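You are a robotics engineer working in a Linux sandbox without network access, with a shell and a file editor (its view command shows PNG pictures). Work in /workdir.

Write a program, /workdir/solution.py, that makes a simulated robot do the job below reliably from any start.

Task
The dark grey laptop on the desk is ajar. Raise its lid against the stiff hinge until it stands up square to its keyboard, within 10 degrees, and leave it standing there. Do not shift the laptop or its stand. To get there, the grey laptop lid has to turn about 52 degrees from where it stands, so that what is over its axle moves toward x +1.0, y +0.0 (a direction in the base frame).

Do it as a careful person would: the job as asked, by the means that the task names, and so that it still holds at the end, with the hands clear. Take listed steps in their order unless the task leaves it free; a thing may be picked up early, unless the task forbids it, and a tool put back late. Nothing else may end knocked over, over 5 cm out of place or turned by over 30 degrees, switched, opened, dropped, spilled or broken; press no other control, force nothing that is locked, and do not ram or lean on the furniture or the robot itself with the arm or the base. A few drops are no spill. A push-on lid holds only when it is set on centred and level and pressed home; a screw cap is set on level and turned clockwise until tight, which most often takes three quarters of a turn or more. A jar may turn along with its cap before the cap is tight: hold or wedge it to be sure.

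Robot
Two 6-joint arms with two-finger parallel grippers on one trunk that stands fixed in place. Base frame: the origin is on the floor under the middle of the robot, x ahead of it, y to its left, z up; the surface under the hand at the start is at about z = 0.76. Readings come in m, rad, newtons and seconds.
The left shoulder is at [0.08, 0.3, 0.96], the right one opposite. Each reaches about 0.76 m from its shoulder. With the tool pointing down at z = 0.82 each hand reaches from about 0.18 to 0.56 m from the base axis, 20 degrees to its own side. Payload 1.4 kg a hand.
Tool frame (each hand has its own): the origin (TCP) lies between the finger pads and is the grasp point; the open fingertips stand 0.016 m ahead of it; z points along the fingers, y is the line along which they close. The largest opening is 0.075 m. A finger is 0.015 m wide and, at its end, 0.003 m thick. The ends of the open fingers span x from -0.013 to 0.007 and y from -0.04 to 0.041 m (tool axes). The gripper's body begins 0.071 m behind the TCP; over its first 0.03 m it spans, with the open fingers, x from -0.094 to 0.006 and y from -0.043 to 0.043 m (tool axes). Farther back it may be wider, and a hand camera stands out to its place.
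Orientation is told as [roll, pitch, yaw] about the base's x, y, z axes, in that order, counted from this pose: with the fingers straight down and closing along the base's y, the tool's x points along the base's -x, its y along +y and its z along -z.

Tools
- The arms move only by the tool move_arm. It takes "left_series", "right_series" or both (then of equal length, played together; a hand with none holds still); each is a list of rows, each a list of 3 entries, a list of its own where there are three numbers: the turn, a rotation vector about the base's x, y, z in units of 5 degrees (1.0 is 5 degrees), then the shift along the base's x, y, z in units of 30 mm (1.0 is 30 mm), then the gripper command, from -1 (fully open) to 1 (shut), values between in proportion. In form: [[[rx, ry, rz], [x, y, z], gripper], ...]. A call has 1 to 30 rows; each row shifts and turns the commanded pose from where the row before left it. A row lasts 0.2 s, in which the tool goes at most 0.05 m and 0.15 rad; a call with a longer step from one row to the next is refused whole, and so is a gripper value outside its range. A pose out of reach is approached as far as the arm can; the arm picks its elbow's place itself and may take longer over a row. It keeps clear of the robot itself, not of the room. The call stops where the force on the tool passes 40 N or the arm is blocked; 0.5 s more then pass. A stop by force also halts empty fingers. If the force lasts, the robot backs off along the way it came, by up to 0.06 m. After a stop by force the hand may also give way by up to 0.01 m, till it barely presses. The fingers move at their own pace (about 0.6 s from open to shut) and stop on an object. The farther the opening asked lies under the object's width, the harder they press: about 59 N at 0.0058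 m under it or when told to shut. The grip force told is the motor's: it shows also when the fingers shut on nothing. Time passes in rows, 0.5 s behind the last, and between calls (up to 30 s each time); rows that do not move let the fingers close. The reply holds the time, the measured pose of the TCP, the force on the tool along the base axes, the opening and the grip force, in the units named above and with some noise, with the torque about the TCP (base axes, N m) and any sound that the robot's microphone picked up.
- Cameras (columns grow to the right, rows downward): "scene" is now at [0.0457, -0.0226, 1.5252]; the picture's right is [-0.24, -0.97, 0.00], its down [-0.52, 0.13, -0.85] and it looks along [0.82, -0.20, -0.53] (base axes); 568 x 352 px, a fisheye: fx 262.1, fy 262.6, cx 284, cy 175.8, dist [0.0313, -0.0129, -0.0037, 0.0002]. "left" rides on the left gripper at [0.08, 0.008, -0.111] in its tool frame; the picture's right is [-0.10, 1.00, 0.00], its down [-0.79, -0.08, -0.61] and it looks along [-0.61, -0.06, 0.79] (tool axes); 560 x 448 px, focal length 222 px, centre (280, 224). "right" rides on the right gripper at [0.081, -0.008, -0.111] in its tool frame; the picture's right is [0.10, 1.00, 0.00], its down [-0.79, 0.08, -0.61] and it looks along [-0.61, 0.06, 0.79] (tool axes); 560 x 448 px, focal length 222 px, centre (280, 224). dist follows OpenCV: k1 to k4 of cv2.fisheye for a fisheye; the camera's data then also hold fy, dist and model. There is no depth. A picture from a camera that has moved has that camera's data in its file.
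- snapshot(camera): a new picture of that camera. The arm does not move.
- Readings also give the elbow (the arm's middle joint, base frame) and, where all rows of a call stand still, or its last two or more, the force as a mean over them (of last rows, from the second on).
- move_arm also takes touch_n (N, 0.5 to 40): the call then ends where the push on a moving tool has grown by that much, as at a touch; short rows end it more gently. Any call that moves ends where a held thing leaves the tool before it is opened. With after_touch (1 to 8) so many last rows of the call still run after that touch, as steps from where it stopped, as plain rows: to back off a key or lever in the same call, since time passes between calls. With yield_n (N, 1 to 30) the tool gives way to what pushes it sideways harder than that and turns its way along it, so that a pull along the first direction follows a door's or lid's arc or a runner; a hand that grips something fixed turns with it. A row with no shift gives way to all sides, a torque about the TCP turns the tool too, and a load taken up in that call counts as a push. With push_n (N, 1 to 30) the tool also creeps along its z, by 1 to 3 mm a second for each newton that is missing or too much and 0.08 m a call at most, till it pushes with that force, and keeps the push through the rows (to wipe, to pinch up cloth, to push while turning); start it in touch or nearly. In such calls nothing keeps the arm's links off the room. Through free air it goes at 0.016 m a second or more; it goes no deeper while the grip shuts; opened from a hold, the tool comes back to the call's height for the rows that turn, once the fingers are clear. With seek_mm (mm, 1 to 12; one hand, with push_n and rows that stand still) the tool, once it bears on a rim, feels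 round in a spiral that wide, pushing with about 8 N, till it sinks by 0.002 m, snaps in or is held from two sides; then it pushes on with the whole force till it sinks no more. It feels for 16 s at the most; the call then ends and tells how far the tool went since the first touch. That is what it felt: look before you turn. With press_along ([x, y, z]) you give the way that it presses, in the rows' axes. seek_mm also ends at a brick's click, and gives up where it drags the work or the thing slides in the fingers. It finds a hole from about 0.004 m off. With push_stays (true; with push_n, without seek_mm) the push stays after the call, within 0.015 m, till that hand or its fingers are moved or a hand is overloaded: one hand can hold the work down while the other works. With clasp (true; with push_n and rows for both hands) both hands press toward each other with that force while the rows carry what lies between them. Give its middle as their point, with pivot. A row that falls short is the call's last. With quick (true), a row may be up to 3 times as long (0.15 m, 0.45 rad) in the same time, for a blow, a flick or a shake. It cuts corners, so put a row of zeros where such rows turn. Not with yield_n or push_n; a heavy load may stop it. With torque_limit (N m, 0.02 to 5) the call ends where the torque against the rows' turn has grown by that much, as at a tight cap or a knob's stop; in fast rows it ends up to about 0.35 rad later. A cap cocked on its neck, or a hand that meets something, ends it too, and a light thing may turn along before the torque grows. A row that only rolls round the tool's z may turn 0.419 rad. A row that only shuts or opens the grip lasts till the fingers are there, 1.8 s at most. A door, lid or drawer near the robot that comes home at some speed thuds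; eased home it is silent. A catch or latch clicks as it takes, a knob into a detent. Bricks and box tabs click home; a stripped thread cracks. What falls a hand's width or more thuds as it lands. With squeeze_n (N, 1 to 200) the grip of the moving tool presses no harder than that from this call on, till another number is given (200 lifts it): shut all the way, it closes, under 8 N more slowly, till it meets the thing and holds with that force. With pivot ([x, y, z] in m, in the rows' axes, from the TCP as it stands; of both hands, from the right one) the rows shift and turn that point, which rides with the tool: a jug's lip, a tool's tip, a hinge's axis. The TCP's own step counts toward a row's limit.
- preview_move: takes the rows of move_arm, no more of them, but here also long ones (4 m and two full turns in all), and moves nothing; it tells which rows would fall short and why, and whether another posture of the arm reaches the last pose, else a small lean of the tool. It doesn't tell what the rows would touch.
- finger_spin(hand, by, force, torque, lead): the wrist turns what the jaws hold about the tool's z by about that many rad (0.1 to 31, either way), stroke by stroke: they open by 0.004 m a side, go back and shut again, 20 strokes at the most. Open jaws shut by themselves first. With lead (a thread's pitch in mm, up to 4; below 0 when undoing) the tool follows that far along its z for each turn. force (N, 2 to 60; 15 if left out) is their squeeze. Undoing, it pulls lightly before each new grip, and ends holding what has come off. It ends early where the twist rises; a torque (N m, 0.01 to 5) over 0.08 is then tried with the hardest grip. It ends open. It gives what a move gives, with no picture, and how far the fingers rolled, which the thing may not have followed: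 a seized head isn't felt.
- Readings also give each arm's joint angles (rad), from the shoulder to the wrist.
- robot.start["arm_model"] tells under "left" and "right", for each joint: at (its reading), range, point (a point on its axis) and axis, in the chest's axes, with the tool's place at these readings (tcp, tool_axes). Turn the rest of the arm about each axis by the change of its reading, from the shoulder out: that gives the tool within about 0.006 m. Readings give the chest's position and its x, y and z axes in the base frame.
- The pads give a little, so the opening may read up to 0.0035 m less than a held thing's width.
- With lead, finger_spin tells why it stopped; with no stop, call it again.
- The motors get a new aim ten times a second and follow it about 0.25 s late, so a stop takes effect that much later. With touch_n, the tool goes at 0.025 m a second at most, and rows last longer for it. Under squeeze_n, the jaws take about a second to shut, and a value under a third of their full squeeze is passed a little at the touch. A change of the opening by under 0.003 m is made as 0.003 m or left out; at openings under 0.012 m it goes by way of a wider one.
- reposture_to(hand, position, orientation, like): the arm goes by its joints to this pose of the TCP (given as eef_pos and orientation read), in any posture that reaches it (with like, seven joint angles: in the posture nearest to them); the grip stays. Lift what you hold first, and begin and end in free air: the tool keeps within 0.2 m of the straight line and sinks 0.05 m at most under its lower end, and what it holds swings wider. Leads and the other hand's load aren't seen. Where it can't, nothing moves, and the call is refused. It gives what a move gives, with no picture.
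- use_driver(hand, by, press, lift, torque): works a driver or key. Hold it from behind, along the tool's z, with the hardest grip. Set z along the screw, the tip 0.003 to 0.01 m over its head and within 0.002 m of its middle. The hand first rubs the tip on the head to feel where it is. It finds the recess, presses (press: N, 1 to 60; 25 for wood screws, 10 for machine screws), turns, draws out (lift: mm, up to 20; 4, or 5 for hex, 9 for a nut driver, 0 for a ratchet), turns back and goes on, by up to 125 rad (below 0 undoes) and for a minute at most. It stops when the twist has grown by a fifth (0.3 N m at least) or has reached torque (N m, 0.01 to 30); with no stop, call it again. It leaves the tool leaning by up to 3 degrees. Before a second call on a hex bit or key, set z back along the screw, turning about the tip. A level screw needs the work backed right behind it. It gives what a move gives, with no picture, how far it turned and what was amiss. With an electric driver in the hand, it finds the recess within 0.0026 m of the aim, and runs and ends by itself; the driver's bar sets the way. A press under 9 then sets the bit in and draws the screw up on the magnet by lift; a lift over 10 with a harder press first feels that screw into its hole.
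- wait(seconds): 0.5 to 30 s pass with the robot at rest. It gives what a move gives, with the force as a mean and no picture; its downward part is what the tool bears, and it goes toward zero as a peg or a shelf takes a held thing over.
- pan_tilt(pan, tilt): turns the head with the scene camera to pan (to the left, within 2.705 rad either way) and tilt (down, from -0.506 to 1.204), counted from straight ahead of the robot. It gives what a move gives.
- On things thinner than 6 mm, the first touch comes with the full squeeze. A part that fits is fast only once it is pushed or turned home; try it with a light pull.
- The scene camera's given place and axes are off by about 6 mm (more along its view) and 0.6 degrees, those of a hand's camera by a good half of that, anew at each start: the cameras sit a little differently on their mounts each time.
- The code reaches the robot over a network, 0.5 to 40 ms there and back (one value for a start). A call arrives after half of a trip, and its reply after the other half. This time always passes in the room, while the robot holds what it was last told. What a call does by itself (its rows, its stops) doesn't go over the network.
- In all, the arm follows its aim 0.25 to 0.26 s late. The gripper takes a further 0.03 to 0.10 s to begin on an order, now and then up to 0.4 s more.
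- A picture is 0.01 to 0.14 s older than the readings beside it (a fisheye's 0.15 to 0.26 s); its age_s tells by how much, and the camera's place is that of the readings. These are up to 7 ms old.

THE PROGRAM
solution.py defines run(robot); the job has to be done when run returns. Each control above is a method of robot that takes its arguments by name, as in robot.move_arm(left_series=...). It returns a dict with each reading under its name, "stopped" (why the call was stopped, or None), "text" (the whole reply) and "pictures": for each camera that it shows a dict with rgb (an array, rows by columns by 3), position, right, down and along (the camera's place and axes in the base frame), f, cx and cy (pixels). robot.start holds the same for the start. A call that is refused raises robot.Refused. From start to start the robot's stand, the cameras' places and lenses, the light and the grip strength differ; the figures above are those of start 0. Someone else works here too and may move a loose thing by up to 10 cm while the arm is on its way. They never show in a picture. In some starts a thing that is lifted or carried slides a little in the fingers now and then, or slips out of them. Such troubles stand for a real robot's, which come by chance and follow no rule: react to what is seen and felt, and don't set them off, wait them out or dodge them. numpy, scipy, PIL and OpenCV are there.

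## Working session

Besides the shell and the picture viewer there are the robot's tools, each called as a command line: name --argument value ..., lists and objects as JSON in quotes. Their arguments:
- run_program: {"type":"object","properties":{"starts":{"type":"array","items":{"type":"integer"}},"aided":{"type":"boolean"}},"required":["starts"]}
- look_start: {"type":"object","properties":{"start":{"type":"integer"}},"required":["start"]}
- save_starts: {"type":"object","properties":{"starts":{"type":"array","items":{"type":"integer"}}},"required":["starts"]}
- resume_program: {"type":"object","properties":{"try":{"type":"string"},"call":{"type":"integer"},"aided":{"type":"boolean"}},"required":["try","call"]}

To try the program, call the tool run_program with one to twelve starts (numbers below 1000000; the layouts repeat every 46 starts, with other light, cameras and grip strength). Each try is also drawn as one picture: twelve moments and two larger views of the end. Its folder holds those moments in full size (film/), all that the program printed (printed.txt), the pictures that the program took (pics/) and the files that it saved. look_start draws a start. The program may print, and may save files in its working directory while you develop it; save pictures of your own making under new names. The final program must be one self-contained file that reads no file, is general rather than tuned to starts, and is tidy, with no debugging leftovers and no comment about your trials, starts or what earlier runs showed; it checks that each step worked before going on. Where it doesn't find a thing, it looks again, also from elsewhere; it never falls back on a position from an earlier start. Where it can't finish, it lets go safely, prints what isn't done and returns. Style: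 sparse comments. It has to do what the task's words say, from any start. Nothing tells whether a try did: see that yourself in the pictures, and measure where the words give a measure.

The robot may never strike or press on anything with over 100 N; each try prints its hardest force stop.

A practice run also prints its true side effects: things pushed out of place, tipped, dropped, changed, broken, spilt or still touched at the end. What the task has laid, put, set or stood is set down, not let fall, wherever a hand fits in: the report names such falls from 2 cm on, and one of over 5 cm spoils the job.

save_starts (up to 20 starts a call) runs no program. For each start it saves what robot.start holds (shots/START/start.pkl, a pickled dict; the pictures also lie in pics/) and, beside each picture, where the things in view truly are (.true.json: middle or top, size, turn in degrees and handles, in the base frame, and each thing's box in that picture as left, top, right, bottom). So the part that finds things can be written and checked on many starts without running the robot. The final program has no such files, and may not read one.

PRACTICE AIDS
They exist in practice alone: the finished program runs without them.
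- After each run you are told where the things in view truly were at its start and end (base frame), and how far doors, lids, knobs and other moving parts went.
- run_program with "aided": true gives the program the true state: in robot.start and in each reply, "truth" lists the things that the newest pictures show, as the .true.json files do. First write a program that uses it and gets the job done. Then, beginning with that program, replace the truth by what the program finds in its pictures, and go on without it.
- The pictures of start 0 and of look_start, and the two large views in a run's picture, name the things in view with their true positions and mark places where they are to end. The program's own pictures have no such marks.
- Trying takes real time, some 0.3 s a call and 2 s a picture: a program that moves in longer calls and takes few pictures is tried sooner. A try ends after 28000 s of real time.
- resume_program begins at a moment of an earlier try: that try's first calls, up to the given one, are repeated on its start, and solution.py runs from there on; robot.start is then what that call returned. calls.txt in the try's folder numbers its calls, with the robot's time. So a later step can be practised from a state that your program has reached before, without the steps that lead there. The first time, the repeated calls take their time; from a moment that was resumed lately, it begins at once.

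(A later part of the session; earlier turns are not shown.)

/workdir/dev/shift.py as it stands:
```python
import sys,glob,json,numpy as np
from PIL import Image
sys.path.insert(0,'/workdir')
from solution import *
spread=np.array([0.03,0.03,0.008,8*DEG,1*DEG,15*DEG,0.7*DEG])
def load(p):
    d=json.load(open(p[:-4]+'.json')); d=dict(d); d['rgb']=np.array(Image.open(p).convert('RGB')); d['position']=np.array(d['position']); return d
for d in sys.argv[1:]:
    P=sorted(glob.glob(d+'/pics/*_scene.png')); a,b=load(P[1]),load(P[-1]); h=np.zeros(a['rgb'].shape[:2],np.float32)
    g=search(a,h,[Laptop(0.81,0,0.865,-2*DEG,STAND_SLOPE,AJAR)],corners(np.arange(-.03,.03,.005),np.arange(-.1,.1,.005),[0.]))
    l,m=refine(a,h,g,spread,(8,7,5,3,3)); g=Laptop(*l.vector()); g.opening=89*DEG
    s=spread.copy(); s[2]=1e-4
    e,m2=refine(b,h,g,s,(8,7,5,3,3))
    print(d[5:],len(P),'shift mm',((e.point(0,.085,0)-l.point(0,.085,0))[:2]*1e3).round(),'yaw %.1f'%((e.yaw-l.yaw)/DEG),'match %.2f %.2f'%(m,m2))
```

run_program --starts '[400,401,402,403,404,405,406,407,408,409,410,411]'

```text
start 400: the program ran to its end; ended at 97 s after 56 calls; force stops 0; side effects: none; picture: runs/048_start400/film.png
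truly, at the start (base frame, m): grey laptop lid middle [0.718, -0.006, 0.898], turned to 38.0 degrees (shut 0.0, open 100.0); mouse pad middle [0.578, -0.328, 0.762], turned -98.0 degrees; computer mouse middle [0.615, -0.367, 0.781], turned -100.0 degrees; fineliner pen middle [0.671, 0.382, 0.847], turned 143.0 degrees; fineliner pen middle [0.685, 0.336, 0.85], turned -109.0 degrees; fineliner pen middle [0.686, 0.393, 0.85], turned 107.0 degrees; pen cup middle [0.695, 0.364, 0.807], turned -90.0 degrees; fineliner pen middle [0.719, 0.381, 0.844], turned 35.0 degrees; fineliner pen middle [0.725, 0.364, 0.847], turned -1.0 degrees; notepad middle [0.782, 0.24, 0.763], turned -96.0 degrees; headset middle [0.731, 0.58, 0.781], turned -80.0 degrees; round speaker middle [0.805, 0.435, 0.78], turned -90.0 degrees
truly, at the end (base frame, m): grey laptop lid middle [0.774, -0.008, 0.96], turned to 89.5 degrees (shut 0.0, open 100.0); mouse pad middle [0.578, -0.328, 0.762], turned -98.0 degrees; fineliner pen middle [0.666, 0.364, 0.844], turned 179.0 degrees; fineliner pen middle [0.671, 0.348, 0.841], turned -145.0 degrees; computer mouse middle [0.615, -0.367, 0.781], turned -100.0 degrees; fineliner pen middle [0.671, 0.382, 0.847], turned 143.0 degrees; fineliner pen middle [0.685, 0.336, 0.85], turned -109.0 degrees; fineliner pen middle [0.686, 0.393, 0.85], turned 107.0 degrees; fineliner pen middle [0.703, 0.337, 0.841], turned -73.0 degrees; fineliner pen middle [0.719, 0.346, 0.85], turned -37.0 degrees; fineliner pen middle [0.704, 0.391, 0.841], turned 71.0 degrees; fineliner pen middle [0.719, 0.381, 0.844], turned 35.0 degrees; fineliner pen middle [0.725, 0.364, 0.847], turned -1.0 degrees; pen cup middle [0.695, 0.364, 0.807], turned -90.0 degrees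; notepad middle [0.782, 0.24, 0.763], turned -96.0 degrees; headset middle [0.731, 0.58, 0.781], turned -80.0 degrees
truly, parts that move: grey laptop lid turns from 0 (shut) to 100 (open) degrees: 38 at the start, 37.6 to 89.5 on the way, 89.5 at the end
Done: the lid stands at 89 degrees.

start 401: the program ran to its end; ended at 98 s after 57 calls; force stops 0; side effects: none; picture: runs/048_start401/film.png
truly, at the start (base frame, m): grey laptop lid middle [0.718, -0.056, 0.898], turned to 38.0 degrees (shut 0.0, open 100.0); mouse pad middle [0.578, -0.378, 0.762], turned -98.0 degrees; fineliner pen middle [0.666, 0.314, 0.844], turned 179.0 degrees; fineliner pen middle [0.671, 0.298, 0.841], turned -145.0 degrees; fineliner pen middle [0.671, 0.332, 0.847], turned 143.0 degrees; fineliner pen middle [0.685, 0.286, 0.85], turned -109.0 degrees; pen cup middle [0.695, 0.314, 0.807], turned -90.0 degrees; fineliner pen middle [0.719, 0.331, 0.844], turned 35.0 degrees; fineliner pen middle [0.725, 0.314, 0.847], turned -1.0 degrees; headset middle [0.731, 0.53, 0.781], turned -80.0 degrees; notepad middle [0.782, 0.19, 0.763], turned -96.0 degrees; grey laptop middle [0.738, -0.057, 0.827], turned -92.0 degrees; laptop stand middle [0.728, -0.056, 0.809], turned -92.0 degrees; round speaker middle [0.805, 0.385, 0.78], turned -90.0 degrees; network plug middle [0.821, -0.187, 0.883], turned -92.0 degrees
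truly, at the end (base frame, m): grey laptop lid middle [0.774, -0.058, 0.96], turned to 89.4 degrees (shut 0.0, open 100.0); fineliner pen middle [0.666, 0.314, 0.844], turned 179.0 degrees; mouse pad middle [0.578, -0.378, 0.762], turned -98.0 degrees; fineliner pen middle [0.671, 0.332, 0.847], turned 143.0 degrees; fineliner pen middle [0.671, 0.298, 0.841], turned -145.0 degrees; fineliner pen middle [0.685, 0.286, 0.85], turned -109.0 degrees; fineliner pen middle [0.686, 0.343, 0.85], turned 107.0 degrees; computer mouse middle [0.615, -0.417, 0.781], turned -100.0 degrees; fineliner pen middle [0.703, 0.287, 0.841], turned -73.0 degrees; fineliner pen middle [0.704, 0.341, 0.841], turned 71.0 degrees; fineliner pen middle [0.719, 0.296, 0.85], turned -37.0 degrees; fineliner pen middle [0.719, 0.331, 0.844], turned 35.0 degrees; fineliner pen middle [0.725, 0.314, 0.847], turned -1.0 degrees; pen cup middle [0.695, 0.314, 0.807], turned -90.0 degrees; headset middle [0.731, 0.53, 0.781], turned -80.0 degrees; grey laptop middle [0.738, -0.057, 0.827], turned -92.0 degrees
truly, parts that move: grey laptop lid turns from 0 (shut) to 100 (open) degrees: 38 at the start, 37.6 to 89.4 on the way, 89.4 at the end
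Done: the lid stands at 89 degrees.

start 402: the program ran to its end; ended at 112 s after 62 calls; force stops 0; side effects: none; picture: runs/048_start402/film.png
truly, at the start (base frame, m): grey laptop lid middle [0.718, -0.006, 0.898], turned to 38.0 degrees (shut 0.0, open 100.0); mouse pad middle [0.578, -0.328, 0.762], turned -98.0 degrees; computer mouse middle [0.615, -0.367, 0.781], turned -100.0 degrees; fineliner pen middle [0.666, 0.364, 0.844], turned 179.0 degrees; fineliner pen middle [0.671, 0.348, 0.841], turned -145.0 degrees; fineliner pen middle [0.671, 0.382, 0.847], turned 143.0 degrees; fineliner pen middle [0.685, 0.336, 0.85], turned -109.0 degrees; fineliner pen middle [0.686, 0.393, 0.85], turned 107.0 degrees; fineliner pen middle [0.703, 0.337, 0.841], turned -73.0 degrees; pen cup middle [0.695, 0.364, 0.807], turned -90.0 degrees; fineliner pen middle [0.719, 0.381, 0.844], turned 35.0 degrees; fineliner pen middle [0.725, 0.364, 0.847], turned -1.0 degrees; notepad middle [0.782, 0.24, 0.763], turned -96.0 degrees; headset middle [0.731, 0.58, 0.781], turned -80.0 degrees; round speaker middle [0.805, 0.435, 0.78], turned -90.0 degrees
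truly, at the end (base frame, m): grey laptop lid middle [0.775, -0.008, 0.96], turned to 90.0 degrees (shut 0.0, open 100.0); mouse pad middle [0.578, -0.328, 0.762], turned -98.0 degrees; fineliner pen middle [0.666, 0.364, 0.844], turned 179.0 degrees; fineliner pen middle [0.671, 0.348, 0.841], turned -145.0 degrees; fineliner pen middle [0.671, 0.382, 0.847], turned 143.0 degrees; computer mouse middle [0.615, -0.367, 0.781], turned -100.0 degrees; fineliner pen middle [0.685, 0.336, 0.85], turned -109.0 degrees; fineliner pen middle [0.686, 0.393, 0.85], turned 107.0 degrees; fineliner pen middle [0.703, 0.337, 0.841], turned -73.0 degrees; fineliner pen middle [0.719, 0.346, 0.85], turned -37.0 degrees; fineliner pen middle [0.704, 0.391, 0.841], turned 71.0 degrees; fineliner pen middle [0.719, 0.381, 0.844], turned 35.0 degrees; fineliner pen middle [0.725, 0.364, 0.847], turned -1.0 degrees; pen cup middle [0.695, 0.364, 0.807], turned -90.0 degrees; notepad middle [0.782, 0.24, 0.763], turned -96.0 degrees; headset middle [0.731, 0.58, 0.781], turned -80.0 degrees
truly, parts that move: grey laptop lid turns from 0 (shut) to 100 (open) degrees: 38 at the start, 37.6 to 90 on the way, 90 at the end
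Done: the lid stands at 89 degrees.

start 403: the program ran to its end; ended at 120 s after 64 calls; force stops 0; side effects: none; picture: runs/048_start403/film.png
truly, at the start (base frame, m): grey laptop lid middle [0.718, -0.006, 0.898], turned to 38.0 degrees (shut 0.0, open 100.0); mouse pad middle [0.578, -0.328, 0.762], turned -98.0 degrees; computer mouse middle [0.615, -0.367, 0.781], turned -100.0 degrees; fineliner pen middle [0.671, 0.348, 0.841], turned -145.0 degrees; fineliner pen middle [0.685, 0.336, 0.85], turned -109.0 degrees; fineliner pen middle [0.686, 0.393, 0.85], turned 107.0 degrees; fineliner pen middle [0.703, 0.337, 0.841], turned -73.0 degrees; pen cup middle [0.695, 0.364, 0.807], turned -90.0 degrees; fineliner pen middle [0.725, 0.364, 0.847], turned -1.0 degrees; notepad middle [0.782, 0.24, 0.763], turned -96.0 degrees; headset middle [0.731, 0.58, 0.781], turned -80.0 degrees; round speaker middle [0.805, 0.435, 0.78], turned -90.0 degrees
truly, at the end (base frame, m): grey laptop lid middle [0.776, -0.008, 0.96], turned to 90.5 degrees (shut 0.0, open 100.0); mouse pad middle [0.578, -0.328, 0.762], turned -98.0 degrees; fineliner pen middle [0.666, 0.364, 0.844], turned 179.0 degrees; fineliner pen middle [0.671, 0.348, 0.841], turned -145.0 degrees; computer mouse middle [0.615, -0.367, 0.781], turned -100.0 degrees; fineliner pen middle [0.671, 0.382, 0.847], turned 143.0 degrees; fineliner pen middle [0.685, 0.336, 0.85], turned -109.0 degrees; fineliner pen middle [0.686, 0.393, 0.85], turned 107.0 degrees; fineliner pen middle [0.703, 0.337, 0.841], turned -73.0 degrees; fineliner pen middle [0.719, 0.346, 0.85], turned -37.0 degrees; fineliner pen middle [0.704, 0.391, 0.841], turned 71.0 degrees; fineliner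 pen middle [0.719, 0.381, 0.844], turned 35.0 degrees; fineliner pen middle [0.725, 0.364, 0.847], turned -1.0 degrees; pen cup middle [0.695, 0.364, 0.807], turned -90.0 degrees; notepad middle [0.782, 0.24, 0.763], turned -96.0 degrees; headset middle [0.731, 0.58, 0.781], turned -80.0 degrees
truly, parts that move: grey laptop lid turns from 0 (shut) to 100 (open) degrees: 38 at the start, 37.6 to 90.5 on the way, 90.5 at the end
Done: the lid stands at 90 degrees.

start 404: the program ran to its end; ended at 108 s after 62 calls; force stops 0; side effects: none; picture: runs/048_start404/film.png
truly, at the start (base frame, m): grey laptop lid middle [0.718, -0.006, 0.898], turned to 38.0 degrees (shut 0.0, open 100.0); mouse pad middle [0.578, -0.328, 0.762], turned -98.0 degrees; computer mouse middle [0.615, -0.367, 0.781], turned -100.0 degrees; fineliner pen middle [0.666, 0.364, 0.844], turned 179.0 degrees; fineliner pen middle [0.671, 0.382, 0.847], turned 143.0 degrees; fineliner pen middle [0.685, 0.336, 0.85], turned -109.0 degrees; fineliner pen middle [0.686, 0.393, 0.85], turned 107.0 degrees; fineliner pen middle [0.703, 0.337, 0.841], turned -73.0 degrees; pen cup middle [0.695, 0.364, 0.807], turned -90.0 degrees; fineliner pen middle [0.719, 0.381, 0.844], turned 35.0 degrees; fineliner pen middle [0.725, 0.364, 0.847], turned -1.0 degrees; notepad middle [0.782, 0.24, 0.763], turned -96.0 degrees; grey laptop power key middle [0.792, -0.161, 0.86], slid to -0.0 (shut 0.0, open 0.002); headset middle [0.731, 0.58, 0.781], turned -80.0 degrees; round speaker middle [0.805, 0.435, 0.78], turned -90.0 degrees
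truly, at the end (base frame, m): grey laptop lid middle [0.776, -0.008, 0.96], turned to 90.6 degrees (shut 0.0, open 100.0); mouse pad middle [0.578, -0.328, 0.762], turned -98.0 degrees; fineliner pen middle [0.666, 0.364, 0.844], turned 179.0 degrees; fineliner pen middle [0.671, 0.348, 0.841], turned -145.0 degrees; fineliner pen middle [0.671, 0.382, 0.847], turned 143.0 degrees; computer mouse middle [0.615, -0.367, 0.781], turned -100.0 degrees; fineliner pen middle [0.685, 0.336, 0.85], turned -109.0 degrees; fineliner pen middle [0.686, 0.393, 0.85], turned 107.0 degrees; fineliner pen middle [0.703, 0.337, 0.841], turned -73.0 degrees; fineliner pen middle [0.719, 0.346, 0.85], turned -37.0 degrees; fineliner pen middle [0.704, 0.391, 0.841], turned 71.0 degrees; fineliner pen middle [0.725, 0.364, 0.847], turned -1.0 degrees; fineliner pen middle [0.719, 0.381, 0.844], turned 35.0 degrees; pen cup middle [0.695, 0.364, 0.807], turned -90.0 degrees; notepad middle [0.782, 0.24, 0.763], turned -96.0 degrees; headset middle [0.731, 0.58, 0.781], turned -80.0 degrees
truly, parts that move: grey laptop lid turns from 0 (shut) to 100 (open) degrees: 38 at the start, 37.6 to 90.6 on the way, 90.6 at the end; grey laptop power key slides from 0 (shut) to 2 (open) mm: -0 at the start, -0 to -0 on the way, -0 at the end
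Done: the lid stands at 90 degrees.

start 405: the program ran to its end; ended at 124 s after 64 calls; force stops 0; side effects: none; picture: runs/048_start405/film.png
truly, at the start (base frame, m): grey laptop lid middle [0.718, -0.006, 0.898], turned to 38.0 degrees (shut 0.0, open 100.0); mouse pad middle [0.578, -0.328, 0.762], turned -98.0 degrees; computer mouse middle [0.615, -0.367, 0.781], turned -100.0 degrees; fineliner pen middle [0.666, 0.364, 0.844], turned 179.0 degrees; fineliner pen middle [0.671, 0.348, 0.841], turned -145.0 degrees; fineliner pen middle [0.671, 0.382, 0.847], turned 143.0 degrees; fineliner pen middle [0.685, 0.336, 0.85], turned -109.0 degrees; fineliner pen middle [0.686, 0.393, 0.85], turned 107.0 degrees; fineliner pen middle [0.703, 0.337, 0.841], turned -73.0 degrees; pen cup middle [0.695, 0.364, 0.807], turned -90.0 degrees; fineliner pen middle [0.719, 0.381, 0.844], turned 35.0 degrees; fineliner pen middle [0.725, 0.364, 0.847], turned -1.0 degrees; notepad middle [0.782, 0.24, 0.763], turned -96.0 degrees; headset middle [0.731, 0.58, 0.781], turned -80.0 degrees; round speaker middle [0.805, 0.435, 0.78], turned -90.0 degrees
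truly, at the end (base frame, m): grey laptop lid middle [0.772, -0.008, 0.959], turned to 88.0 degrees (shut 0.0, open 100.0); mouse pad middle [0.578, -0.328, 0.762], turned -98.0 degrees; computer mouse middle [0.615, -0.367, 0.781], turned -100.0 degrees; fineliner pen middle [0.666, 0.364, 0.844], turned 179.0 degrees; fineliner pen middle [0.671, 0.348, 0.841], turned -145.0 degrees; fineliner pen middle [0.685, 0.336, 0.85], turned -109.0 degrees; fineliner pen middle [0.671, 0.382, 0.847], turned 143.0 degrees; fineliner pen middle [0.686, 0.393, 0.85], turned 107.0 degrees; fineliner pen middle [0.703, 0.337, 0.841], turned -73.0 degrees; fineliner pen middle [0.719, 0.346, 0.85], turned -37.0 degrees; fineliner pen middle [0.704, 0.391, 0.841], turned 71.0 degrees; fineliner pen middle [0.725, 0.364, 0.847], turned -1.0 degrees; fineliner pen middle [0.719, 0.381, 0.844], turned 35.0 degrees; pen cup middle [0.695, 0.364, 0.807], turned -90.0 degrees; notepad middle [0.782, 0.24, 0.763], turned -96.0 degrees; headset middle [0.731, 0.58, 0.781], turned -80.0 degrees
truly, parts that move: grey laptop lid turns from 0 (shut) to 100 (open) degrees: 38 at the start, 37.6 to 88 on the way, 88 at the end
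Done: the lid stands at 87 degrees.

start 406: the program ran to its end; ended at 101 s after 59 calls; force stops 0; side effects: none; picture: runs/048_start406/film.png
truly, at the start (base frame, m): grey laptop lid middle [0.718, -0.006, 0.898], turned to 38.0 degrees (shut 0.0, open 100.0); mouse pad middle [0.578, -0.328, 0.762], turned -98.0 degrees; computer mouse middle [0.615, -0.367, 0.781], turned -100.0 degrees; fineliner pen middle [0.666, 0.364, 0.844], turned 179.0 degrees; fineliner pen middle [0.671, 0.348, 0.841], turned -145.0 degrees; fineliner pen middle [0.671, 0.382, 0.847], turned 143.0 degrees; fineliner pen middle [0.685, 0.336, 0.85], turned -109.0 degrees; fineliner pen middle [0.686, 0.393, 0.85], turned 107.0 degrees; fineliner pen middle [0.703, 0.337, 0.841], turned -73.0 degrees; pen cup middle [0.695, 0.364, 0.807], turned -90.0 degrees; fineliner pen middle [0.719, 0.381, 0.844], turned 35.0 degrees; fineliner pen middle [0.725, 0.364, 0.847], turned -1.0 degrees; notepad middle [0.782, 0.24, 0.763], turned -96.0 degrees; headset middle [0.731, 0.58, 0.781], turned -80.0 degrees; round speaker middle [0.805, 0.435, 0.78], turned -90.0 degrees
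truly, at the end (base frame, m): grey laptop lid middle [0.774, -0.008, 0.96], turned to 89.4 degrees (shut 0.0, open 100.0); mouse pad middle [0.578, -0.328, 0.762], turned -98.0 degrees; fineliner pen middle [0.666, 0.364, 0.844], turned 179.0 degrees; computer mouse middle [0.615, -0.367, 0.781], turned -100.0 degrees; fineliner pen middle [0.671, 0.348, 0.841], turned -145.0 degrees; fineliner pen middle [0.671, 0.382, 0.847], turned 143.0 degrees; fineliner pen middle [0.685, 0.336, 0.85], turned -109.0 degrees; fineliner pen middle [0.686, 0.393, 0.85], turned 107.0 degrees; fineliner pen middle [0.703, 0.337, 0.841], turned -73.0 degrees; fineliner pen middle [0.719, 0.346, 0.85], turned -37.0 degrees; fineliner pen middle [0.704, 0.391, 0.841], turned 71.0 degrees; fineliner pen middle [0.725, 0.364, 0.847], turned -1.0 degrees; fineliner pen middle [0.719, 0.381, 0.844], turned 35.0 degrees; pen cup middle [0.695, 0.364, 0.807], turned -90.0 degrees; notepad middle [0.782, 0.24, 0.763], turned -96.0 degrees; headset middle [0.731, 0.58, 0.781], turned -80.0 degrees
truly, parts that move: grey laptop lid turns from 0 (shut) to 100 (open) degrees: 38 at the start, 37.6 to 89.4 on the way, 89.4 at the end
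Done: the lid stands at 89 degrees.

start 407: the program ran to its end; ended at 92 s after 56 calls; force stops 0; side effects: none; picture: runs/048_start407/film.png
truly, at the start (base frame, m): grey laptop lid middle [0.718, -0.006, 0.898], turned to 38.0 degrees (shut 0.0, open 100.0); mouse pad middle [0.578, -0.328, 0.762], turned -98.0 degrees; computer mouse middle [0.615, -0.367, 0.781], turned -100.0 degrees; fineliner pen middle [0.666, 0.364, 0.844], turned 179.0 degrees; fineliner pen middle [0.671, 0.382, 0.847], turned 143.0 degrees; fineliner pen middle [0.685, 0.336, 0.85], turned -109.0 degrees; fineliner pen middle [0.686, 0.393, 0.85], turned 107.0 degrees; fineliner pen middle [0.703, 0.337, 0.841], turned -73.0 degrees; pen cup middle [0.695, 0.364, 0.807], turned -90.0 degrees; fineliner pen middle [0.719, 0.346, 0.85], turned -37.0 degrees; fineliner pen middle [0.719, 0.381, 0.844], turned 35.0 degrees; fineliner pen middle [0.725, 0.364, 0.847], turned -1.0 degrees; notepad middle [0.782, 0.24, 0.763], turned -96.0 degrees; grey laptop power key middle [0.792, -0.161, 0.86], slid to -0.0 (shut 0.0, open 0.002); headset middle [0.731, 0.58, 0.781], turned -80.0 degrees; round speaker middle [0.805, 0.435, 0.78], turned -90.0 degrees
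truly, at the end (base frame, m): grey laptop lid middle [0.771, -0.008, 0.959], turned to 87.8 degrees (shut 0.0, open 100.0); mouse pad middle [0.578, -0.328, 0.762], turned -98.0 degrees; fineliner pen middle [0.666, 0.364, 0.844], turned 179.0 degrees; fineliner pen middle [0.671, 0.348, 0.841], turned -145.0 degrees; fineliner pen middle [0.671, 0.382, 0.847], turned 143.0 degrees; fineliner pen middle [0.685, 0.336, 0.85], turned -109.0 degrees; computer mouse middle [0.615, -0.367, 0.781], turned -100.0 degrees; fineliner pen middle [0.686, 0.393, 0.85], turned 107.0 degrees; fineliner pen middle [0.703, 0.337, 0.841], turned -73.0 degrees; fineliner pen middle [0.719, 0.346, 0.85], turned -37.0 degrees; fineliner pen middle [0.704, 0.391, 0.841], turned 71.0 degrees; fineliner pen middle [0.725, 0.364, 0.847], turned -1.0 degrees; fineliner pen middle [0.719, 0.381, 0.844], turned 35.0 degrees; pen cup middle [0.695, 0.364, 0.807], turned -90.0 degrees; notepad middle [0.782, 0.24, 0.763], turned -96.0 degrees; headset middle [0.731, 0.58, 0.781], turned -80.0 degrees
truly, parts that move: grey laptop lid turns from 0 (shut) to 100 (open) degrees: 38 at the start, 37.6 to 87.8 on the way, 87.8 at the end; grey laptop power key slides from 0 (shut) to 2 (open) mm: -0 at the start, -0 to -0 on the way, -0 at the end
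Done: the lid stands at 87 degrees.

start 408: the program ran to its end; ended at 122 s after 65 calls; force stops 0; side effects: none; picture: runs/048_start408/film.png
truly, at the start (base frame, m): grey laptop lid middle [0.718, -0.006, 0.898], turned to 38.0 degrees (shut 0.0, open 100.0); mouse pad middle [0.578, -0.328, 0.762], turned -98.0 degrees; computer mouse middle [0.615, -0.367, 0.781], turned -100.0 degrees; fineliner pen middle [0.666, 0.364, 0.844], turned 179.0 degrees; fineliner pen middle [0.671, 0.348, 0.841], turned -145.0 degrees; fineliner pen middle [0.671, 0.382, 0.847], turned 143.0 degrees; fineliner pen middle [0.685, 0.336, 0.85], turned -109.0 degrees; fineliner pen middle [0.686, 0.393, 0.85], turned 107.0 degrees; fineliner pen middle [0.703, 0.337, 0.841], turned -73.0 degrees; pen cup middle [0.695, 0.364, 0.807], turned -90.0 degrees; fineliner pen middle [0.719, 0.381, 0.844], turned 35.0 degrees; fineliner pen middle [0.725, 0.364, 0.847], turned -1.0 degrees; notepad middle [0.782, 0.24, 0.763], turned -96.0 degrees; grey laptop power key middle [0.792, -0.161, 0.86], slid to -0.0 (shut 0.0, open 0.002); headset middle [0.731, 0.58, 0.781], turned -80.0 degrees; round speaker middle [0.805, 0.435, 0.78], turned -90.0 degrees
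truly, at the end (base frame, m): grey laptop lid middle [0.773, -0.009, 0.96], turned to 89.4 degrees (shut 0.0, open 100.0); mouse pad middle [0.578, -0.328, 0.762], turned -98.0 degrees; fineliner pen middle [0.666, 0.364, 0.844], turned 179.0 degrees; computer mouse middle [0.615, -0.367, 0.781], turned -100.0 degrees; fineliner pen middle [0.671, 0.348, 0.841], turned -145.0 degrees; fineliner pen middle [0.671, 0.382, 0.847], turned 143.0 degrees; fineliner pen middle [0.685, 0.336, 0.85], turned -109.0 degrees; fineliner pen middle [0.686, 0.393, 0.85], turned 107.0 degrees; fineliner pen middle [0.703, 0.337, 0.841], turned -73.0 degrees; fineliner pen middle [0.719, 0.346, 0.85], turned -37.0 degrees; fineliner pen middle [0.704, 0.391, 0.841], turned 71.0 degrees; fineliner pen middle [0.725, 0.364, 0.847], turned -1.0 degrees; fineliner pen middle [0.719, 0.381, 0.844], turned 35.0 degrees; pen cup middle [0.695, 0.364, 0.807], turned -90.0 degrees; notepad middle [0.782, 0.24, 0.763], turned -96.0 degrees; headset middle [0.731, 0.58, 0.781], turned -80.0 degrees
truly, parts that move: grey laptop lid turns from 0 (shut) to 100 (open) degrees: 38 at the start, 37.6 to 89.4 on the way, 89.4 at the end; grey laptop power key slides from 0 (shut) to 2 (open) mm: -0 at the start, -0 to -0 on the way, -0 at the end
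Done: the lid stands at 88 degrees.

start 409: the program ran to its end; ended at 91 s after 53 calls; force stops 0; side effects: none; picture: runs/048_start409/film.png
truly, at the start (base frame, m): grey laptop lid middle [0.718, -0.006, 0.898], turned to 38.0 degrees (shut 0.0, open 100.0); mouse pad middle [0.578, -0.328, 0.762], turned -98.0 degrees; computer mouse middle [0.615, -0.367, 0.781], turned -100.0 degrees; fineliner pen middle [0.666, 0.364, 0.844], turned 179.0 degrees; fineliner pen middle [0.671, 0.348, 0.841], turned -145.0 degrees; fineliner pen middle [0.671, 0.382, 0.847], turned 143.0 degrees; fineliner pen middle [0.685, 0.336, 0.85], turned -109.0 degrees; fineliner pen middle [0.686, 0.393, 0.85], turned 107.0 degrees; fineliner pen middle [0.703, 0.337, 0.841], turned -73.0 degrees; pen cup middle [0.695, 0.364, 0.807], turned -90.0 degrees; fineliner pen middle [0.719, 0.381, 0.844], turned 35.0 degrees; fineliner pen middle [0.725, 0.364, 0.847], turned -1.0 degrees; notepad middle [0.782, 0.24, 0.763], turned -96.0 degrees; headset middle [0.731, 0.58, 0.781], turned -80.0 degrees; round speaker middle [0.805, 0.435, 0.78], turned -90.0 degrees
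truly, at the end (base frame, m): grey laptop lid middle [0.775, -0.008, 0.96], turned to 89.9 degrees (shut 0.0, open 100.0); mouse pad middle [0.578, -0.328, 0.762], turned -98.0 degrees; fineliner pen middle [0.666, 0.364, 0.844], turned 179.0 degrees; fineliner pen middle [0.671, 0.348, 0.841], turned -145.0 degrees; fineliner pen middle [0.671, 0.382, 0.847], turned 143.0 degrees; fineliner pen middle [0.685, 0.336, 0.85], turned -109.0 degrees; computer mouse middle [0.615, -0.367, 0.781], turned -100.0 degrees; fineliner pen middle [0.686, 0.393, 0.85], turned 107.0 degrees; fineliner pen middle [0.703, 0.337, 0.841], turned -73.0 degrees; fineliner pen middle [0.719, 0.346, 0.85], turned -37.0 degrees; fineliner pen middle [0.704, 0.391, 0.841], turned 71.0 degrees; fineliner pen middle [0.725, 0.364, 0.847], turned -1.0 degrees; fineliner pen middle [0.719, 0.381, 0.844], turned 35.0 degrees; pen cup middle [0.695, 0.364, 0.807], turned -90.0 degrees; notepad middle [0.782, 0.24, 0.763], turned -96.0 degrees; headset middle [0.731, 0.58, 0.781], turned -80.0 degrees
truly, parts that move: grey laptop lid turns from 0 (shut) to 100 (open) degrees: 38 at the start, 37.6 to 89.9 on the way, 89.9 at the end
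Done: the lid stands at 89 degrees.

start 410: the program ran to its end; ended at 100 s after 58 calls; force stops 0; side effects: none; picture: runs/048_start410/film.png
truly, at the start (base frame, m): grey laptop lid middle [0.718, -0.006, 0.898], turned to 38.0 degrees (shut 0.0, open 100.0); mouse pad middle [0.578, -0.328, 0.762], turned -98.0 degrees; computer mouse middle [0.615, -0.367, 0.781], turned -100.0 degrees; fineliner pen middle [0.671, 0.348, 0.841], turned -145.0 degrees; fineliner pen middle [0.685, 0.336, 0.85], turned -109.0 degrees; fineliner pen middle [0.686, 0.393, 0.85], turned 107.0 degrees; fineliner pen middle [0.703, 0.337, 0.841], turned -73.0 degrees; pen cup middle [0.695, 0.364, 0.807], turned -90.0 degrees; fineliner pen middle [0.725, 0.364, 0.847], turned -1.0 degrees; notepad middle [0.782, 0.24, 0.763], turned -96.0 degrees; headset middle [0.731, 0.58, 0.781], turned -80.0 degrees; round speaker middle [0.805, 0.435, 0.78], turned -90.0 degrees
truly, at the end (base frame, m): grey laptop lid middle [0.777, -0.008, 0.961], turned to 91.0 degrees (shut 0.0, open 100.0); mouse pad middle [0.578, -0.328, 0.762], turned -98.0 degrees; computer mouse middle [0.615, -0.367, 0.781], turned -100.0 degrees; fineliner pen middle [0.666, 0.364, 0.844], turned 179.0 degrees; fineliner pen middle [0.671, 0.348, 0.841], turned -145.0 degrees; fineliner pen middle [0.685, 0.336, 0.85], turned -109.0 degrees; fineliner pen middle [0.671, 0.382, 0.847], turned 143.0 degrees; fineliner pen middle [0.686, 0.393, 0.85], turned 107.0 degrees; fineliner pen middle [0.703, 0.337, 0.841], turned -73.0 degrees; fineliner pen middle [0.719, 0.346, 0.85], turned -37.0 degrees; fineliner pen middle [0.704, 0.391, 0.841], turned 71.0 degrees; fineliner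 pen middle [0.725, 0.364, 0.847], turned -1.0 degrees; fineliner pen middle [0.719, 0.381, 0.844], turned 35.0 degrees; pen cup middle [0.695, 0.364, 0.807], turned -90.0 degrees; notepad middle [0.782, 0.24, 0.763], turned -96.0 degrees; headset middle [0.731, 0.58, 0.781], turned -80.0 degrees
truly, parts that move: grey laptop lid turns from 0 (shut) to 100 (open) degrees: 38 at the start, 37.6 to 91 on the way, 91 at the end
Done: the lid stands at 90 degrees.

start 411: the program ran to its end; ended at 116 s after 64 calls; force stops 0; side effects: none; picture: runs/048_start411/film.png
truly, at the start (base frame, m): grey laptop lid middle [0.718, -0.006, 0.898], turned to 38.0 degrees (shut 0.0, open 100.0); mouse pad middle [0.578, -0.328, 0.762], turned -98.0 degrees; computer mouse middle [0.615, -0.367, 0.781], turned -100.0 degrees; fineliner pen middle [0.671, 0.348, 0.841], turned -145.0 degrees; fineliner pen middle [0.671, 0.382, 0.847], turned 143.0 degrees; fineliner pen middle [0.685, 0.336, 0.85], turned -109.0 degrees; fineliner pen middle [0.686, 0.393, 0.85], turned 107.0 degrees; pen cup middle [0.695, 0.364, 0.807], turned -90.0 degrees; fineliner pen middle [0.725, 0.364, 0.847], turned -1.0 degrees; notepad middle [0.782, 0.24, 0.763], turned -96.0 degrees; headset middle [0.731, 0.58, 0.781], turned -80.0 degrees; round speaker middle [0.805, 0.435, 0.78], turned -90.0 degrees
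truly, at the end (base frame, m): grey laptop lid middle [0.772, -0.007, 0.959], turned to 88.7 degrees (shut 0.0, open 100.0); mouse pad middle [0.578, -0.328, 0.762], turned -98.0 degrees; computer mouse middle [0.615, -0.367, 0.781], turned -100.0 degrees; fineliner pen middle [0.666, 0.364, 0.844], turned 179.0 degrees; fineliner pen middle [0.671, 0.348, 0.841], turned -145.0 degrees; fineliner pen middle [0.685, 0.336, 0.85], turned -109.0 degrees; fineliner pen middle [0.671, 0.382, 0.847], turned 143.0 degrees; fineliner pen middle [0.686, 0.393, 0.85], turned 107.0 degrees; fineliner pen middle [0.703, 0.337, 0.841], turned -73.0 degrees; fineliner pen middle [0.719, 0.346, 0.85], turned -37.0 degrees; fineliner pen middle [0.704, 0.391, 0.841], turned 71.0 degrees; pen cup middle [0.695, 0.364, 0.807], turned -90.0 degrees; fineliner pen middle [0.725, 0.364, 0.847], turned -1.0 degrees; fineliner pen middle [0.719, 0.381, 0.844], turned 35.0 degrees; notepad middle [0.782, 0.24, 0.763], turned -96.0 degrees; headset middle [0.731, 0.58, 0.781], turned -80.0 degrees
truly, parts that move: grey laptop lid turns from 0 (shut) to 100 (open) degrees: 38 at the start, 37.6 to 88.7 on the way, 88.7 at the end; grey laptop power key slides from 0 (shut) to 2 (open) mm: -0 at the start, -0 to -0 on the way, -0 at the end
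Done: the lid stands at 88 degrees.
```

```bash
cd /workdir && python dev/shift.py runs/048*
```

```text
048_start400 3 shift mm [-2. -0.] yaw -0.2 match 0.91 0.89
048_start401 3 shift mm [-1.  0.] yaw -0.1 match 0.91 0.90
048_start402 3 shift mm [-0. -0.] yaw -0.0 match 0.92 0.87
048_start403 3 shift mm [-1. -0.] yaw -0.1 match 0.91 0.85
048_start404 3 shift mm [-1.  0.] yaw -0.1 match 0.92 0.86
048_start405 3 shift mm [-1. -0.] yaw -0.1 match 0.89 0.93
048_start406 3 shift mm [-1. -0.] yaw -0.0 match 0.89 0.88
048_start407 3 shift mm [-1. -0.] yaw 0.0 match 0.91 0.93
048_start408 3 shift mm [-2. -1.] yaw -0.2 match 0.90 0.88
048_start409 3 shift mm [-2. -0.] yaw -0.0 match 0.89 0.88
048_start410 3 shift mm [-1.  1.] yaw -0.0 match 0.91 0.87
048_start411 3 shift mm [-3.  1.] yaw 1.0 match 0.91 0.93
```

```bash
cd /workdir && python - <<'E'
import json,glob,collections
G=collections.defaultdict(list)
for s in range(46):
    for f in glob.glob(f'shots/{s}/**/*.true.json',recursive=True):
        T=json.load(open(f)); T=T if isinstance(T,list) else next(v for v in T.values() if isinstance(v,list))
        y=[t['centre'][1] for t in T if t['name']=='grey laptop lid']
        if y: G[y[0]].append(s+460); break
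print(dict(G))
E
```

```text
{0.044: [460, 463, 466, 469, 472, 475, 478, 481, 484, 487, 490], -0.056: [461, 464, 467, 470, 473, 476, 479, 482, 485, 488, 491, 493], -0.006: [462, 465, 468, 471, 474, 477, 480, 483, 486, 489, 492, 494, 495, 496, 497, 498, 499, 500, 501, 502, 503, 504, 505]}
```

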